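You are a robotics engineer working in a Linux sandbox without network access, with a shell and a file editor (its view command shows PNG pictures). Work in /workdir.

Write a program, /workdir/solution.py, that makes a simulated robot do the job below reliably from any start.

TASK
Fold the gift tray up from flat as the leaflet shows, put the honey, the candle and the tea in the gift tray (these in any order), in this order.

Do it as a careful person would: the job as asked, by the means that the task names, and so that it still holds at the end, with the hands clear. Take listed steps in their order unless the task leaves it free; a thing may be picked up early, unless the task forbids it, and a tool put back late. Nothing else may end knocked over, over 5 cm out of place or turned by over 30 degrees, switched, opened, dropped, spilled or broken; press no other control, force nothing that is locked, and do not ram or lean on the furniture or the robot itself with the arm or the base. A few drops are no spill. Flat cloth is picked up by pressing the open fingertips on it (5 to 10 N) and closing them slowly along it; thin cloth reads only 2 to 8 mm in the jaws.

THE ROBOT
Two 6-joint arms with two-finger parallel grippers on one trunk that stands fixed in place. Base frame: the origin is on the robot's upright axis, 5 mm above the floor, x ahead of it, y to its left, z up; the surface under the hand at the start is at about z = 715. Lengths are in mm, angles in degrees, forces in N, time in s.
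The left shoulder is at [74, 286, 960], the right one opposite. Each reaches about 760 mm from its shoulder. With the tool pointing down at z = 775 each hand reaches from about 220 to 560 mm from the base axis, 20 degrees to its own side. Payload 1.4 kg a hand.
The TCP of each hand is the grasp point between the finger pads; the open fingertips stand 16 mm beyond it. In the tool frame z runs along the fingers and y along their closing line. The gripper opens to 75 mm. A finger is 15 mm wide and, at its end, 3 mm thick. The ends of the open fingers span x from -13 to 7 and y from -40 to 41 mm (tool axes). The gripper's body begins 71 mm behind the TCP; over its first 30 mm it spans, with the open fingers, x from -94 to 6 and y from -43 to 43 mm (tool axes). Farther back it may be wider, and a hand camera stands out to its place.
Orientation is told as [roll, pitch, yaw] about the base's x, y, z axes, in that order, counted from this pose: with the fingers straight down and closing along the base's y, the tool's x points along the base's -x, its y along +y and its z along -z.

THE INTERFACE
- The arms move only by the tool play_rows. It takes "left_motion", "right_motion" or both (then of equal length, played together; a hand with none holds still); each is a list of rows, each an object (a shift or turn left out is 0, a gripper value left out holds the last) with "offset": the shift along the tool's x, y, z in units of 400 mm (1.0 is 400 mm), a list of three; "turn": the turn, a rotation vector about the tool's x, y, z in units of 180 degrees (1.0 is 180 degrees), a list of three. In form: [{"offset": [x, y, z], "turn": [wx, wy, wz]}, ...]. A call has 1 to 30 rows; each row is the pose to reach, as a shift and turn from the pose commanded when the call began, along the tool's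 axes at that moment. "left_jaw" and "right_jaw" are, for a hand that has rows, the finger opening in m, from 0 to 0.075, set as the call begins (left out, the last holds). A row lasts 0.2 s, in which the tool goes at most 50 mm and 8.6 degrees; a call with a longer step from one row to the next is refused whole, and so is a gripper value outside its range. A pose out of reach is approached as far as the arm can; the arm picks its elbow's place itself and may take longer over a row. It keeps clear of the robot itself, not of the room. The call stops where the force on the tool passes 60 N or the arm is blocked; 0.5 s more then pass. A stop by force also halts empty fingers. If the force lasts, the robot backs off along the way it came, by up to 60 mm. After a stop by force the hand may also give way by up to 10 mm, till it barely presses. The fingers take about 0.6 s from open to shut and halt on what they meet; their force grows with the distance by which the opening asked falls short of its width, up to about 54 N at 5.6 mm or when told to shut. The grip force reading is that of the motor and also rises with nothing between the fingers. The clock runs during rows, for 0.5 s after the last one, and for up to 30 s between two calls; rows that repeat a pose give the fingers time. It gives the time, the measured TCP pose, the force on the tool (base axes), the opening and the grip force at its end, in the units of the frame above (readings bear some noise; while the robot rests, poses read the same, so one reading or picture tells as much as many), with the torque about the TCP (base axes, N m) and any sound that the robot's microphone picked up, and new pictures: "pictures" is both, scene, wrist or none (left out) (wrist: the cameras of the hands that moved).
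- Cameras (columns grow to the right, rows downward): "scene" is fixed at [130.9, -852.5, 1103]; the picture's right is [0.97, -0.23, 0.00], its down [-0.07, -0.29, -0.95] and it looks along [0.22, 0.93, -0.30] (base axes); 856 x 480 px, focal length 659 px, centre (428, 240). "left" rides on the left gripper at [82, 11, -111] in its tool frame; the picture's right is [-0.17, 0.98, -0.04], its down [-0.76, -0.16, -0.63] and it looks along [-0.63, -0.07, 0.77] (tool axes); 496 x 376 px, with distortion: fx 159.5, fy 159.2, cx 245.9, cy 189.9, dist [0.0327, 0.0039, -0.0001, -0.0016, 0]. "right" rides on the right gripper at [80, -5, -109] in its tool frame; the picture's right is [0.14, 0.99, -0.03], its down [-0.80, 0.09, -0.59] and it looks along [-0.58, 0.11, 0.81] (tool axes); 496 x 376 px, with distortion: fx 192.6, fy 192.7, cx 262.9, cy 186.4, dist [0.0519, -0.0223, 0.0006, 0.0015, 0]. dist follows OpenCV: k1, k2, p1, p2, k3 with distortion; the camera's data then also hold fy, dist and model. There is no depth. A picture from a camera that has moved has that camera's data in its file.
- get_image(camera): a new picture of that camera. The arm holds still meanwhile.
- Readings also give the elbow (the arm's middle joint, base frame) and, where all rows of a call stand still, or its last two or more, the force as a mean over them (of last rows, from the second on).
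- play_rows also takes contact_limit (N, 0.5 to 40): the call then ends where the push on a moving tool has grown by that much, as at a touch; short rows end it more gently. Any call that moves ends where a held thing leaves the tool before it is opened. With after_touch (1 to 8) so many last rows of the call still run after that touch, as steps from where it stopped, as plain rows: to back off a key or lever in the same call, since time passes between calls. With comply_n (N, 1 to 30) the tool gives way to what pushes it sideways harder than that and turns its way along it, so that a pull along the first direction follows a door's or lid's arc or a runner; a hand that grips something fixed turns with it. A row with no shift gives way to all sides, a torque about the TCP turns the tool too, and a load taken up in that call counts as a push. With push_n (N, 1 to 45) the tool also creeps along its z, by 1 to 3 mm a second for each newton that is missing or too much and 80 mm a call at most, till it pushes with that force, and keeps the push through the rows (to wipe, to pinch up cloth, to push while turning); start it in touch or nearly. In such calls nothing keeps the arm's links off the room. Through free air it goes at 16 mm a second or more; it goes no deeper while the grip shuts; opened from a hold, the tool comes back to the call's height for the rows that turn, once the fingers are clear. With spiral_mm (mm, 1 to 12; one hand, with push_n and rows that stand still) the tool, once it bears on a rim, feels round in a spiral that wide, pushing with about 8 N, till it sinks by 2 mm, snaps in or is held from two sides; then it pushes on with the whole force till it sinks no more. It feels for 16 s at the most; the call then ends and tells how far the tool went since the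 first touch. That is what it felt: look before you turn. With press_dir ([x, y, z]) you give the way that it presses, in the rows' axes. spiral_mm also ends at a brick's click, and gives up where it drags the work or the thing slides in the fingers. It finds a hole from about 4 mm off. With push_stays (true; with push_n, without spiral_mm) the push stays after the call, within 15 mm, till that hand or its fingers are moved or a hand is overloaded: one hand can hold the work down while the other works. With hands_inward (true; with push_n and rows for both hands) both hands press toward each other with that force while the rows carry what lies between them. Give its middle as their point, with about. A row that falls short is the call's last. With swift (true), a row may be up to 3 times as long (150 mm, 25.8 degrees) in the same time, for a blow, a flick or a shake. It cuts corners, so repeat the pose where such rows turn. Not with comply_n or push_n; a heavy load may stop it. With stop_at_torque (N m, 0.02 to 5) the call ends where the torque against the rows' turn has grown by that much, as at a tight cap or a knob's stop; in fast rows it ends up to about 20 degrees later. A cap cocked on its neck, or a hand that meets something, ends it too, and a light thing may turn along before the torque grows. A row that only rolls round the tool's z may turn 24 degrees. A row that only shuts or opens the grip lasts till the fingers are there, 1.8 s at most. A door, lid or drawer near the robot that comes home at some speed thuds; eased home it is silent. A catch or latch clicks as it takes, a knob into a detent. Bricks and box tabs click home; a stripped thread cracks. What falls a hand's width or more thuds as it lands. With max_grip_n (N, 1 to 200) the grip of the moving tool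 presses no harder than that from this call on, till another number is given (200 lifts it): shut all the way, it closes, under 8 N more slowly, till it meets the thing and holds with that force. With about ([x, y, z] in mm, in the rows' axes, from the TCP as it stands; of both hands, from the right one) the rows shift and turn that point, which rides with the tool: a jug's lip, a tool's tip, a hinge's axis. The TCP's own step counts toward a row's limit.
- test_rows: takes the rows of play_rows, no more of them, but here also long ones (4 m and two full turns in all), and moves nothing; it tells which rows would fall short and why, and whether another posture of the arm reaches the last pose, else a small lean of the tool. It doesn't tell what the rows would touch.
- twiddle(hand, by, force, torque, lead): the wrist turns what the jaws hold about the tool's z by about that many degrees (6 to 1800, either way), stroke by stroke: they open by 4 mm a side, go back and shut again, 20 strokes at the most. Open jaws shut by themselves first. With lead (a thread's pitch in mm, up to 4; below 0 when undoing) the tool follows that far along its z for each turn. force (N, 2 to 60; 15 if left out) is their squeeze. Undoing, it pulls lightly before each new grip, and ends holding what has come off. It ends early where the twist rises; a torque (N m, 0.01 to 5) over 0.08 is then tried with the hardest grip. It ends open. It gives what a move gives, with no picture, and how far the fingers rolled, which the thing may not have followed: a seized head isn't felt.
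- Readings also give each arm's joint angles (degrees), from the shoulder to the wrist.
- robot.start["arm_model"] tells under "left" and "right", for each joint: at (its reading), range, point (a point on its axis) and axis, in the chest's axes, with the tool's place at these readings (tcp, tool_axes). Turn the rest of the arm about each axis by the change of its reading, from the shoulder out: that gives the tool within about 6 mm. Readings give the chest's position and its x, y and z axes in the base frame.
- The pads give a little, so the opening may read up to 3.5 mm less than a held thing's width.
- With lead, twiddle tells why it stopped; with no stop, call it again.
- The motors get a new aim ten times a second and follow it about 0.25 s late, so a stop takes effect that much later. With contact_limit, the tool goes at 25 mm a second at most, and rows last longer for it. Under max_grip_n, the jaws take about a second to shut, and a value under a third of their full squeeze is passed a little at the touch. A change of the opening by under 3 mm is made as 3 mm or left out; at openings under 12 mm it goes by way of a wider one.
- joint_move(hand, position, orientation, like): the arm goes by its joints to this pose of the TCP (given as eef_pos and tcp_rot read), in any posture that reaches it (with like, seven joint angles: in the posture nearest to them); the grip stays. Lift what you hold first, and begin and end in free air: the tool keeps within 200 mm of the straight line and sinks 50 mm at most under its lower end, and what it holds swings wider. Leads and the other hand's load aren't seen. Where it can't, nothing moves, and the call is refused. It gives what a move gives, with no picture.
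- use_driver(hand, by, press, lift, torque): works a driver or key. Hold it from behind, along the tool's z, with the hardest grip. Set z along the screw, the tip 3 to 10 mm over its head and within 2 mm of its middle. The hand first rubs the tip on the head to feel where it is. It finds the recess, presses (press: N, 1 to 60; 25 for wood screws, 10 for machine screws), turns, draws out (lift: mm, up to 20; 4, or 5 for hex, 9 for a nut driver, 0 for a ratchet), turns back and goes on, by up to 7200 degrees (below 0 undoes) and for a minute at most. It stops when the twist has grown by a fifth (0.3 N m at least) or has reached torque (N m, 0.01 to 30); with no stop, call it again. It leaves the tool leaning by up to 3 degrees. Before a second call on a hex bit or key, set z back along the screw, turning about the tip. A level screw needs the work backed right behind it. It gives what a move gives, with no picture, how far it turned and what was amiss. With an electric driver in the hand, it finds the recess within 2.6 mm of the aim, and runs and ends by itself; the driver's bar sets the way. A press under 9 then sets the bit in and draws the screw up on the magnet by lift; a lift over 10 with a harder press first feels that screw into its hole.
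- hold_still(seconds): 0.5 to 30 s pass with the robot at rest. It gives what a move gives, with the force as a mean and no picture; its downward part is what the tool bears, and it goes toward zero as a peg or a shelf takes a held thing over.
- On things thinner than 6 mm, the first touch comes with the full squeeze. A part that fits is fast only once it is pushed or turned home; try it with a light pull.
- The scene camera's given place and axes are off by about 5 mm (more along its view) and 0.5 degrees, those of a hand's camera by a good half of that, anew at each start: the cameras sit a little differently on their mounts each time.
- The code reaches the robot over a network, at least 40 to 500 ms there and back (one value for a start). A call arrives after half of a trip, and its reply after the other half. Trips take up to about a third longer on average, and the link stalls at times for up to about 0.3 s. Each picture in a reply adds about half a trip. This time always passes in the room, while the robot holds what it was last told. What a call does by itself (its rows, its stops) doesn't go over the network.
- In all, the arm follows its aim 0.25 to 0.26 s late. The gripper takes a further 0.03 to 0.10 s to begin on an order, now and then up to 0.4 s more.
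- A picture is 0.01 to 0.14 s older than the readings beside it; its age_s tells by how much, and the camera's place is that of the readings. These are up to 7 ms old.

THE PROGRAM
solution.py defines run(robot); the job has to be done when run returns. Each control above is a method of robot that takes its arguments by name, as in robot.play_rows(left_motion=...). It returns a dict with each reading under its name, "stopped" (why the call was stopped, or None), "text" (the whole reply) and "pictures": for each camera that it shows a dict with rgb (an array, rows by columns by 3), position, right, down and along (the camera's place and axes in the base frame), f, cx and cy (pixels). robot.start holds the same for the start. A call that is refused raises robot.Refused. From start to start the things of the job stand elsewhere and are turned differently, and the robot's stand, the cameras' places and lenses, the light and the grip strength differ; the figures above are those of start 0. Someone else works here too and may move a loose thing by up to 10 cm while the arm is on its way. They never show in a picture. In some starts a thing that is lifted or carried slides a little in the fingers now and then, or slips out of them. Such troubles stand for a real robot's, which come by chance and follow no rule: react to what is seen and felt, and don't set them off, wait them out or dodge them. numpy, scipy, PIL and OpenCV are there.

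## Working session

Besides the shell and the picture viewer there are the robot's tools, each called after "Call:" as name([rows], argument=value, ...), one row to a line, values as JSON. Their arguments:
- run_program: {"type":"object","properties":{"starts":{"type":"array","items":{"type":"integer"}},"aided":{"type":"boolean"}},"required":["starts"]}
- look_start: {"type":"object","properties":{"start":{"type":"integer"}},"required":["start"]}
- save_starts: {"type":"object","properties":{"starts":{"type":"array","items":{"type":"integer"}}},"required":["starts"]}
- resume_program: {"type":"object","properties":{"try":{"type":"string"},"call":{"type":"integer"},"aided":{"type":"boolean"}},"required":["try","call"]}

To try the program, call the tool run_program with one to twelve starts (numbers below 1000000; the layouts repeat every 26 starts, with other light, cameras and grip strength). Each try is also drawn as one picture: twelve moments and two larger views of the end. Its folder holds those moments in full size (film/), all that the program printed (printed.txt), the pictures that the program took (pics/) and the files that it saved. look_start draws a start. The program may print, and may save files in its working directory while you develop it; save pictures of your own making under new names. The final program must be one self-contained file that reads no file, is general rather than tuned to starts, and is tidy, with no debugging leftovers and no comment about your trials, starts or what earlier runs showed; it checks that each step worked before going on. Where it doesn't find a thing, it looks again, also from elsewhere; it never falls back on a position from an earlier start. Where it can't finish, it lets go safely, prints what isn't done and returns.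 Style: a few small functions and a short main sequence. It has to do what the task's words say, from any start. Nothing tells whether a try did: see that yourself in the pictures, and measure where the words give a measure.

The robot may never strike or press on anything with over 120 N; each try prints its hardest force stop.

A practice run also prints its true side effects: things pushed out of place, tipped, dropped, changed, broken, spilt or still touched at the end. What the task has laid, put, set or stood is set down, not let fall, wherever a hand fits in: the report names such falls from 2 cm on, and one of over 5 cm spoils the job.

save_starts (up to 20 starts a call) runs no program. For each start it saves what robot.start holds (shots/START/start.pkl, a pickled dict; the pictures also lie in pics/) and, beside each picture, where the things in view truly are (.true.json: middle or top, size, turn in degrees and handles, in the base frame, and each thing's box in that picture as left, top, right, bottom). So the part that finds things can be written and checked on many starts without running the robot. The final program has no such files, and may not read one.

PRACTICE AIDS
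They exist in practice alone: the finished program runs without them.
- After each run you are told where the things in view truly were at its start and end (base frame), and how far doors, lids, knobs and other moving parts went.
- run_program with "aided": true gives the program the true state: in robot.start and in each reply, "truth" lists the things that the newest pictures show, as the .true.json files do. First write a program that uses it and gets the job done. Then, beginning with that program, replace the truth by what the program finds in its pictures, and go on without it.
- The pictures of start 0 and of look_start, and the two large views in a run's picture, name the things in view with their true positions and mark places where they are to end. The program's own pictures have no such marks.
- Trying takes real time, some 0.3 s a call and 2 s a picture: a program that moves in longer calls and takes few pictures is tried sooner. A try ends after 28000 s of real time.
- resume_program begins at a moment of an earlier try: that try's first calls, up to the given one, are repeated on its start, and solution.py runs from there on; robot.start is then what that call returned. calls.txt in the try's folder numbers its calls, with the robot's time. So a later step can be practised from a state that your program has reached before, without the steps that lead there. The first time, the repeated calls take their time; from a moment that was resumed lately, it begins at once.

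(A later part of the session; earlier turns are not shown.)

```bash
cd /workdir && wc -l src/*.py && cat mk.sh && cat src/2_arm.py
```

```text
   85 src/1_geometry.py
  217 src/2_arm.py
  133 src/3_model.py
  237 src/4_vision.py
  139 src/5_bench.py
  133 src/5_look.py
  247 src/6_strokes.py
  125 src/7_fold.py
  132 src/8_pack.py
   20 src/9_main.py
   76 src/debug.py
   34 src/state.py
 1578 total
# usage: mk.sh [HELP(0/1)] [RESUME] [experiment file] ; mk.sh final
cd /workdir
cat src/[1-9]_*.py > solution.py
[ "$1" = final ] && exit
printf '\n\nHELP = %s; RESUME = "%s"\n' "${1:-0}" "$2" >> solution.py
cat src/state.py src/debug.py $3 >> solution.py
python3 -c "import solution"
# ---------------------------------------------------------------- the arms

JOINTS = [0, 1, 3, 4, 5, 6]
STIFFNESS = np.radians([80e3, 80e3, 80e3, 10e3, 10e3, 10e3])  # of the motors, N mm a degree
FLEX = np.array([0.12, 0.11, 0.09, 0.1, 0.37, 0.45]) / 1000  # beyond the motors, degrees a N mm
TIP = pose((1, 0, 16))
# Balls that fill a finger (x, z, radius) and the palm, wrist and camera (x, y, z, radius), from the fingertips.
FINGER = np.array([(4, -2, 2), (3, -14, 2.5), (3, -28, 3.3), (0, -42, 6), (-3, -56, 9), (-6, -70, 12), (-5, -2, 2),
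                   (-15, -14, 2.5), (-26, -28, 3.3), (-36, -42, 5), (-50, -56, 6), (-70, -68, 7), (-88, -74, 7)])
PALM = np.array([(x, y, -92, 12) for x in (-85, -58, -32, -5) for y in (-31, 0, 31)]
                + [(-45, 0, z, 31) for z in (-130, -158, -186)] + [(50, 0, -118, 10), (95, 0, -132, 22)])


def forward(side, q):
    """The TCP's pose, the joints' axes and a point on each of them."""
    links = [((60, 300 * side, 960), (0, 0, -side)), ((20.1, 0, 0), (0, 1, 0)), ((0, 0, 264), (0, 1, 0)),
             ((-60, 0, 245), (0, 1, 0)), ((0, 0, 74.4), (-side, 0, 0)), ((0, 0, 0), (0, 0, -side))]
    T, axes, points = np.eye(4), [], []
    for (offset, axis), angle in zip(links, q - np.array([0, 0, 0, 0, 90, 0])):
        T = T @ pose(offset, np.multiply(axis, angle))
        axes.append(T[:3, :3] @ axis)
        points.append(T[:3, 3])
    return T @ pose((44, 0, 166)), np.array(axes), np.array(points)


def inverse(side, T):
    """The joint angles for a pose of the TCP; out of reach, the elbow comes out straight."""
    wrist = apply(T, (-44, 0, -166)) - (60, 300 * side, 960)
    R = pose(turn=(0, 0, -bearing(wrist))) @ T
    pitch = bearing((R[2, 2], R[0, 2])) % 360
    r, z = norm(wrist[:2]) - 20.1 - 74.4 * sin(pitch), wrist[2] - 74.4 * cos(pitch)
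    upper, fore = 264, np.hypot(60, 245)
    bend = np.degrees(np.arccos(np.clip((r * r + z * z - upper ** 2 - fore ** 2) / (2 * upper * fore), -1, 1)))
    shoulder = bearing((z, r)) - bearing((upper + fore * cos(bend), fore * sin(bend)))
    elbow = bend + bearing((245, 60))
    return np.array([-side * bearing(wrist), shoulder, elbow, pitch - shoulder - elbow,
                     90 + side * bearing((norm(R[1, :2]), R[1, 2])), -side * bearing((R[1, 1], R[1, 0]))])


def fingers(width):
    x, z, r = FINGER.T
    return np.vstack([np.c_[x, side * (width / 2 + r), z, r] for side in (1, -1)])


class Key:
    """A pose on a stroke, with the opening there and the push (force, moment) that the fingertips exert.

    jaw is the opening asked for, if less than width. With rest=0 the move flows on into the next key.
    load is the item in the jaws, placed from the fingertips.
    """

    def __init__(self, T, width=0, push=(0, 0, 0), jaw=None, grip=200, rest=1, speed=60, exact=False, load=None):
        self.T, self.width, self.push, self.load = T, width, np.r_[push, 0.0, 0.0, 0.0][:6], load
        self.jaw, self.grip = width if jaw is None else jaw, grip
        self.rest, self.speed, self.exact = rest, speed, exact


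class Arm:
    """One soft arm: takes true fingertip poses and allows for its joints' errors, sag and friction."""

    def __init__(self, robot, name):
        self.robot, self.name, self.side = robot, name, 1 if name == "left" else -1
        self.foot = pose((60, 300 * self.side, 920))
        self.limits = np.array(robot.start["arm_model"][name]["range"])[JOINTS]
        self.limits[2, 0] = 25
        self.error = np.zeros(18)  # of the joints' zeros, the foot's pose and the camera's pose
        self.clicks, self.adrift = 0, True
        self.note(robot.start)
        self.take_up()
        self.mount = inv(self.reading @ TIP) @ camera_pose(robot.start["pictures"][name])

    def note(self, reply):
        turn = Rotation.from_euler("xyz", reply[self.name + "_tcp_rot"], degrees=True).as_rotvec()
        self.reading = pose(reply[self.name + "_eef_pos"], np.degrees(turn)) @ hand((0, 0, 0), 0)
        self.q = inverse(self.side, self.reading)
        self.width = reply[self.name + "_gripper_width"]
        self.clicks += reply.get("text", "").count("click")
        self.reply = reply

    def take_up(self):
        """Take the pose that is read for the one commanded."""
        self.sent, self.goal, self.motor = self.reading, self.q, self.q
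        self.sense, self.trim, self.push = np.zeros(6), np.zeros(6), np.zeros(6)

    def anchor(self):
        """Command the pose that is read, so that later rows start from a known pose."""
        reply = self.robot.joint_move(hand=self.name, position=self.reply[self.name + "_eef_pos"],
                                      orientation=self.reply[self.name + "_tcp_rot"],
                                      like=self.reply[self.name + "_joint angles"])
        self.take_up()
        self.note(reply)
        self.adrift = False

    def let_go(self, height):
        """Stop pushing, open a little and rise straight up to this height, from wherever a stop has left the hand."""
        for rise in (0, 1):
            self.anchor()
            with suppress(Setback):
                T = self.target()
                self.follow([Key(raised(T, rise * max(0, height - T[2, 3])), self.width + 16 * (1 - rise))])
        self.anchor()

    def torque(self, q, push, point=TIP):
        T, axes, points = forward(self.side, q)
        return np.cross(axes, (T @ point)[:3, 3] - points) @ push[:3] + axes @ push[3:]

    def sag(self, q):
        return FLEX * self.torque(q, np.array([0, 0, -15, 0, 0, 0]), pose((-35, 0, -130)))

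    def stance(self, error):
        return self.foot @ twist(error[6:12]) @ inv(self.foot)

    def tip(self, q, error=None):
        """Where the fingertips truly are when the joints read q."""
        error = self.error if error is None else error
        return self.stance(error) @ forward(self.side, q + error[:6] + self.sag(q))[0] @ TIP

    def eye(self, q, error):
        return self.tip(q, error) @ self.mount @ twist(error[12:])

    def posture(self, T):
        """The true joint angles with the fingertips at T."""
        return inverse(self.side, inv(self.stance(self.error)) @ T @ inv(TIP))

    def joints(self, T):
        q = self.posture(T) - self.error[:6]
        return q - self.sag(q)

    def strained(self, key):
        """Where the fingertips would go if nothing bore the key's push."""
        q = self.joints(key.T)
        return self.tip(q + self.torque(q, key.push) * (FLEX + 1 / STIFFNESS))

    def margin(self, T):
        q = self.posture(T) - self.error[:6]
        return min((q - self.limits[:, 0]).min(), (self.limits[:, 1] - q).min())

    def target(self):
        return self.tip(self.goal)

    def here(self):
        return self.tip(self.q - FLEX * self.torque(self.q, self.push))

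    def bears_on(self, T):
        return self.push.any() and steps(self.target(), T, 15, 8) == 1

    def balls(self, T, width, load=None):
        """Balls that fill the fingers, palm, wrist, camera, wrist motor and forearm, in that order, and the load."""
        _, axes, points = forward(self.side, self.posture(T))
        body = np.vstack([fingers(width), PALM])
        body[:, :3] = apply(T, body[:, :3])
        motor = [(*(points[4] + self.side * axes[4] * s), 31) for s in (40, 72)]
        forearm = [(*p, 38) for p in np.linspace(points[3], points[2], 6)]
        return np.vstack([body, motor, forearm] + [(*p, 0) for p in (apply(T, load.corners()) if load else [])])

    def command(self, q, push):
        """The TCP pose to ask for, so that the joints come to rest at q under this push."""
        torque = self.torque(q, push)
        motor = q + FLEX * torque
        self.sense = np.clip(self.sense + (motor - self.motor) / 0.1, -1, 1)
        self.goal, self.push, self.motor = q, push, motor
        points = forward(self.side, q)[2]
        friction = np.array([0.4, norm((points[4] - points[1])[:2]) / 300, 0.8, 0.7, 0.62, 0.62])
        aim = motor + self.sense * friction + self.trim + torque / STIFFNESS
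        return forward(self.side, np.clip(aim, *(self.limits + (1, -1)).T))[0]

    def play(self, track, jaw=None, grip=None):
        """Go through a list of (joint angles, push), one row or more for each."""
        poses = [self.sent]
        for q, push in track:
            A, B = poses[-1], self.command(q, push)
            n = steps(A, B, 48, 8.3)
            poses += [blend(A, B, (i + 1) / n) for i in range(n)]
        for i in range(1, len(poses), 30):
            shifts = inv(self.sent) @ np.array(poses[i:i + 30])
            call = {self.name + "_motion": [{"offset": (T[:3, 3] / 400).tolist(), "turn": (rotvec(T) / 180).tolist()}
                                            for T in shifts]}
            if jaw is not None:
                call.update({self.name + "_jaw": float(np.clip(jaw, 0, 75)) / 1000, "max_grip_n": grip})
            self.note(self.robot.play_rows(**call))
            self.sent = poses[i:i + 30][-1]
            if self.reply["stopped"] or "out of reach" in self.reply["text"]:
                self.take_up()
                self.adrift = True
                if "held thing" in self.reply["text"] and norm(track[-1][1][:3]) > 10:  # only card slid on a pad
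                    return self.play(track[-1:] * len(track), jaw, grip)
                raise Setback(self.reply["stopped"] or "the %s arm fell short of a pose" % self.name)

    def follow(self, keys):
        """Move through the keys in straight lines."""
        track, T, push = [], self.target(), self.push
        for key in keys:
            if key.push[2] < -20 <= push[2] and (self.here() - key.T)[2, 3] > 14:
                self.adrift = True
                raise Setback("the %s hand is held up above the place where it is to press" % self.name)
            n = steps(T, key.T, key.speed / 5, min(key.speed / 12, 7))
            for i in range(1, n + key.rest + 1):
                share = min(1, i / min(3, n + key.rest))
                track.append((self.joints(blend(T, key.T, min(1, i / n))), push + share * (key.push - push)))
            T, push = key.T, key.push
            if key.rest:
                self.play(track, key.jaw, key.grip)
                track = []
            if key.exact:
                self.settle()

    def settle(self):
        """Work off what friction has left between the goal and the reading."""
        for _ in range(3):
            if distance(self.here(), self.target()) > 1.2:
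                miss = self.motor - self.q
                short = miss * self.sense > 0
                self.trim = np.clip(self.trim + np.where(short, miss, 0), -1, 1)
                self.sense = np.where(~short & (np.abs(miss) > 0.1), 0.8 * np.sign(miss), self.sense)
                self.play([(self.goal, self.push)] * 2)
```

```bash
cd /workdir && cat src/5_bench.py src/7_fold.py src/state.py
```

```text
# ---------------------------------------------------------------- the workplace

CUBE = np.array(list(product((1, -1), repeat=3)))


def rest_pose(arm):
    return hand((290, 345 * arm.side, 930), 0)


def towards_foot(arm, T, lean):
    """A lean of the wrist towards the arm's own foot, which lengthens the reach."""
    way = (arm.foot - T)[:2, 3]
    return lean * way / norm(way)


class Bench:
    """The robot and what it knows of the things on the table."""

    def __init__(self, robot):
        self.robot = robot
        self.arms = [Arm(robot, name) for name in ENDS]
        self.tray, self.things = Tray(pose((380, 0, 720))), {}
        self.tabs = {end + " outer": 0 for end in ENDS}  # how many have clicked into their slots
        self.astray = {}  # items that are no longer where they were last seen
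        self.unseen = None  # the arm and panel of a stroke whose outcome has not been looked at
        self.brink = None  # an upright plane behind which there surely is table

    def other(self, arm):
        return self.arms[arm is self.arms[0]]

    def clearance(self, arm, keys, tray, skip, rival):
        """How safely the arm passes these keys: 0 is barely, 1 is with ease. skip names what it may touch."""
        aims = [(arm.strained(key), key.width) for key in keys if key.push.any()]
        score = min([arm.margin(key.T) for key in keys] + [arm.margin(T) + 5 for T, _ in aims]) / 8
        if score < 0:
            return score - 5
        B = np.vstack([arm.balls(key.T, key.width, key.load) for key in keys])
        A = np.vstack([B] + [arm.balls(*aim) for aim in aims])
        scores = [1, score, (TRUNK.gap(A) - 10) / 20, ((B[:, 2] - B[:, 3])[B[:, 3] > 4].min() - tray.T[2, 3]) / 8,
                  ((cdist(A[:, :3], rival[:, :3]) - A[:, 3:] - rival[:, 3]).min() - 10) / 20]
        scores += [(thing.gap(B) - 2) / 15 for name, thing in self.things.items() if name not in skip]
        self.why = scores + [min([9] + [(panel.gap(B) + 3) / 8 for panel in tray.solids(skip)])]
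        return min(self.why)

    def choose(self, options, tray, skip=(), rival=None):
        """The best of (cost, arm, stroke) as (clearance, arm, stroke); a stroke gives the keys for a tray.

        The other arm is taken to be at rest unless rival gives its balls.
        """
        best, choice = -np.inf, None
        resting = {self.other(arm): arm.balls(rest_pose(arm), 0) for arm in self.arms}
        for cost, arm, stroke in sorted(options, key=lambda option: option[0]):
            if 1 - cost <= best:
                break
            clearance = self.clearance(arm, stroke(tray), tray, skip, resting[arm] if rival is None else rival)
            if clearance - cost - (clearance < 0) > best:
                best, choice = clearance - cost - (clearance < 0), (clearance, arm, stroke)
        return choice

    def travel(self, arm, key, skip=()):
        """Go to the key by the joints, by a higher way if the straight one is tight."""
        def track(*stops):
            path = []
            for a, b in zip(stops, stops[1:]):
                n = 1 + int(np.abs((b - a) / (3.5, 3.5, 4, 4, 4, 6)).max())
                path += list(np.linspace(a, b, n + 1)[1:])
            return path[:-1] + [end + share * (([start] + path)[-2] - end) for share in (0.4, 0.1, 0, 0)]

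        def higher(q, angle):
            return np.clip(q + (0, -angle, 0, angle, 0, 0), arm.limits[:, 0] + 5, arm.limits[:, 1] - 5)

        def ease(path):
            return self.clearance(arm, [Key(arm.tip(q), key.width, load=key.load) for q in path], self.tray, skip, rival)

        start, end, other = arm.goal, arm.joints(key.T), self.other(arm)
        rival, home = other.balls(other.target(), other.width), arm.joints(rest_pose(arm))
        routes = [track(start, end)] + [track(start, higher(start, a), *via, higher(end, a), end)
                                        for via in ([], [home]) for a in (8, 16, 26)]
        enough = min(0.8, ease([start, end]) - 0.1)
        route = next((r for r in routes if ease(r) >= enough), None) or max(routes, key=ease)
        arm.trim = np.zeros(6)
        arm.play([(q, np.zeros(6)) for q in route], key.jaw, key.grip)

    def release(self, arm):
        """Take the hand off the tray if it is holding it down."""
        if arm.push.any():
            arm.follow([Key(arm.target()), Key(raised(arm.target(), 90), speed=100)])

    def park(self, arm):
        self.release(arm)
        if steps(arm.target(), rest_pose(arm), 20, 10) > 1:
            self.travel(arm, Key(rest_pose(arm)))

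    def recover(self):
        """After a stop: let go, rise clear and take up a known pose again."""
        for arm in self.arms:
            if arm.adrift:
                arm.let_go(self.tray.T[2, 3] + 110)

    def view(self, camera, picture=None, near=None, load=None):
        """What a camera sees now (or saw in picture), with the hands and their load masked."""
        picture = picture or self.robot.get_image(camera=camera)["pictures"][camera]
        T, covers = camera_pose(picture), []
        for arm in self.arms:
            B = arm.balls(arm.here(), arm.width, load if arm.name == camera else None)
            P = B[:, None, :3] + (1.1 * B[:, None, 3:] + 1.5) * (CUBE @ arm.here()[:3, :3].T)
            parts = np.split(P, (13, 26, 38, 41, 43, 45, 51))
            if arm.name == camera:
                T = arm.eye(arm.q, arm.error)
                del parts[4]
            covers += [np.vstack(part) for part in parts if len(part)]
        return View(picture, T, covers, self.tops(near))

    def tops(self, near=None):
        """Where the table is to be expected: round the tray, or round the item near."""
        if near:
            return [Solid(pose((*near.T[:2, 3], self.tray.T[2, 3])), (0, 0, 0), 130).corners()]
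        return [Solid(self.tray.T, (140, 290, 0)).corners()]

    def tray_evidence(self, view):
        bodies = [thing.corners() for thing in self.things.values()]
        return Evidence(view, view.red, bodies, bodies, ramp(blur(view.yellow + view.green, 3), 0.5, 0.7))

    def hover(self, arm, point, height, heading=0, lean=(0, 0)):
        """Bring the arm's camera over a point, as nearly as it can at this height, heading and lean."""
        def stroke(turn, tilt, extra, _):
            T = hand(point, heading + turn, lean + towards_foot(arm, pose(point), tilt))
            return [Key(raised(pose((*towards_foot(arm, T, 2.5 * tilt), 0)) @ T, height + extra))]

        other = self.other(arm)
        options = [(abs(turn) / 150 + tilt / 80 + extra / 250, arm, partial(stroke, turn, tilt, extra))
                   for turn, tilt, extra in product((0, 25, -25, 50, -50), (0, 10, 20, 30, 45), (0, 40, 90))]
        self.release(arm)
        clearance, _, best = self.choose(options, self.tray, (), other.balls(other.target(), other.width))
        if clearance < 0:
            raise Setback("there is no room for the %s hand to look" % arm.name)
        self.travel(arm, best(self.tray)[0])


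# ---------------------------------------------------------------- folding

def make(bench, arm, stroke):
    """Go to a stroke's start, look at the tray from there and make the stroke."""
    planned = bench.tray.T
    bench.release(arm)
    bench.travel(arm, stroke(bench.tray)[0])
    track(bench, arm)
    if steps(planned, bench.tray.T, 22, 7) > 1:
        raise Setback("the tray has moved")
    keys = stroke(bench.tray)
    arm.follow(keys)
    for _ in range(3):
        if arm.width > 1 and not keys[-1].width:  # the card clings to a pad: set it down again
            arm.follow(keys[-5:])


def perform(bench, plan, worked=None):
    """Carry out a plan, the other hand holding the tray or at rest, and look at the result."""
    if ease(plan) < 0:
        raise Setback("there is no room for the hands")
    _, arm, stroke = plan[-1]
    other, bench.unseen = bench.other(arm), (arm, worked)
    if len(plan) == 1:
        bench.park(other)
    elif not other.bears_on(plan[0][2](bench.tray)[-1].T):
        bench.park(arm)
        make(bench, other, plan[0][2])
    make(bench, arm, stroke)
    (track if stroke.func is nudge_stroke else inspect)(bench, arm, worked)
    bench.unseen = None


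def take_stock(bench):
    """Free the hands after a stop, and see what a stroke that broke off has done."""
    bench.recover()
    if bench.unseen:
        (arm, worked), bench.unseen = bench.unseen, None
        bench.park(arm)
        bench.park(bench.other(arm))
        inspect(bench, arm, worked)


def centre(bench):
    """Move the tray to where both arms reach it best."""
    for route in islice(routes(bench), 4):
        if awkwardness(route[-1]) < awkwardness(bench.tray.T) - 0.6:
            plan = plan_move(bench, route, bench.tray)
            if ease(plan) > 0.2:
                return perform(bench, plan)


def plan_room(bench, planner, now):
    """A move of the tray after which a plan comes out with more ease than now, or None."""
    best, choice = max(0, now + 0.15), None
    for route in islice(routes(bench), 80 if now < 0 else 10):
        score = ease(planner(bench.tray.moved(route[-1])))
        if score > best:
            move = plan_move(bench, route, bench.tray)
            if ease(move) > 0:
                best, choice = score, move
        if best > 0.55:
            break
    return choice


def work(bench, planner, name):
    """Work on a panel, moving the tray first if the hands lack room."""
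    planner = partial(planner, bench, name)
    plan = planner(bench.tray)
    move = plan_room(bench, planner, ease(plan)) if ease(plan) < 0.25 else None
    if move:
        perform(bench, move)
        plan = planner(bench.tray)
    perform(bench, plan, name)


def repeat(bench, step, done, tries, what):
    """Do step until done() tells that it has worked."""
    for _ in range(tries):
        try:
            take_stock(bench)
            if done():
                return
            step()
        except (Setback, bench.robot.Refused) as trouble:
            print("Trying again to %s: %s" % (what, trouble))
    if not done():
        raise GivenUp(what)


def fold(bench, planner, name, least, tries):
    repeat(bench, partial(work, bench, planner, name), lambda: bench.tray.angles[name] >= least, tries, "fold the " + name)


def close_end(bench, outer):
    """Lift an end flap, or roll it over if it is lifted; it is shut once its tabs have clicked and it stays upright."""
    clicks = sum(arm.clicks for arm in bench.arms)
    try:
        lifted = bench.tray.rim(family(outer))[:, 2].max() > bench.tray.T[2, 3] + 17
        work(bench, plan_end if lifted else plan_nudge, outer)
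    finally:
        bench.tabs[outer] += sum(arm.clicks for arm in bench.arms) - clicks
    if abs(bench.tray.angles[outer] - 90) > 10:
        bench.tabs[outer] = 0
    if bench.tabs[outer] >= 2:
        bench.tray = bench.tray.bent({name: 90 for name in PANELS if name.startswith(outer.split()[0])})


def fold_tray(bench):
    """As the leaflet shows: the long walls up, their ears in, each end flap up, over and down into its slots."""
    for wall in sorted(WALLS, key=lambda wall: -ease(plan_wall(bench, wall, bench.tray))):
        fold(bench, plan_wall, wall, 55, 10)
        with suppress(Setback):
            centre(bench)
    for wall in WALLS:
        fold(bench, plan_crease, wall, 83, 5)
    for ear in (name for name in PANELS if "ear" in name):
        fold(bench, plan_ear, ear, 68, 5)
    for end in ENDS:
        outer = end + " outer"
        repeat(bench, partial(close_end, bench, outer), lambda: bench.tabs[outer] >= 2, 12, "close the %s end" % end)
    bench.tray = bench.tray.bent(dict.fromkeys(PANELS, 90))



import pickle, traceback, time, copy
np.set_printoptions(precision=1, suppress=True, linewidth=220)
GAUGE = np.eye(4)
def freeze(b):
    b.gauge = GAUGE
    return copy.deepcopy(dict(arms=[{k: v for k, v in vars(a).items() if k not in ('robot', 'reply')} for a in b.arms], tray=vars(b.tray), things={n: vars(t) for n, t in b.things.items()}, astray={n: vars(t) for n, t in b.astray.items()},
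                rest={k: v for k, v in vars(b).items() if k not in ('robot', 'arms', 'tray', 'things', 'astray', 'unseen')}))
def build(c, d):
    o = c.__new__(c); vars(o).update(copy.deepcopy(d)); return o
def thaw(robot, d):
    b = build(Bench, d['rest']); b.robot = robot; b.unseen = None; b.arms = [build(Arm, a) for a in d['arms']]; b.tray = build(Tray, d['tray']); b.things = {n: build(Solid, t) for n, t in d['things'].items()}
    b.astray = {n: build(Solid, t) for n, t in d.get('astray', {}).items()}; vars(b).setdefault('tabs', {'left outer': 2 * (b.tray.angles['left outer'] > 80), 'right outer': 2 * (b.tray.angles['right outer'] > 80)})
    b.tray = b.tray.bent({n: 90 for n in PANELS if b.tabs.get(n.split()[0] + ' outer', 0) > 1})
    for a in b.arms: a.robot = robot
    GAUGE[:] = getattr(b, 'gauge', np.eye(4))
    return b
def true_tray(T):
    t = T['gift tray']; flip = t['yaw'] > 0
    sw = {'left': 'right', 'right': 'left', 'front': 'back', 'back': 'front'} if flip else {}
    sw.update(outer='outer wall', top='wall top', inner='inner wall')
    return Tray(pose(np.array(t['centre']) - [0, 0, 1.5], (0, 0, (t['yaw'] + 180) % 180 - 90)), {n: T.get(' '.join(sw.get(w, w) for w in n.split()), {'now': 0})['now'] for n in PANELS}, 1 - 2 * flip)
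def true_item(T, n):
    t = T[n]; h = np.array(t['size']) / 2; F = pose(t['centre'], (0, 0, t['yaw']))
    return Solid(F, h) if n == 'tea' else Solid(F, (0, 0, h[2]), h[0])
def short(n): return ''.join(w[0] for w in n.split()).upper()
def P(T): return '(%d,%d,%d)' % (T[0, 3], T[1, 3], round(bearing(T[:3, 0])))
def tray_report(tray, T):
    t = true_tray(T); D = inv(GAUGE @ t.T) @ tray.T
    return '%s d%s %.1f tilt%d ' % (P(t.T), D[:3, 3], bearing(D[:3, 0]), T['gift tray']['tilt']) + ' '.join('%s=%d%+d' % (short(n), a, round(tray.angles[n] - a)) for n, a in t.angles.items() if abs(a) > 1 or abs(tray.angles[n]) > 1)
def item_report(s, T, n):
    if n not in T: return '%s %s %s r%d' % (n, P(s.T), s.half * 2, s.radius)
    t = true_item(T, n)
    return '%s %s d%s size%s r%.1f yaw%d tilt%d' % (n, P(t.T), (s.T - GAUGE @ t.T)[:3, 3], 2 * (s.half - t.half), s.radius - t.radius, (bearing(s.T[:3, 0]) - bearing(t.T[:3, 0]) + 90) % 180 - 90 if n == 'tea' else 0, T[n]['tilt'])
```

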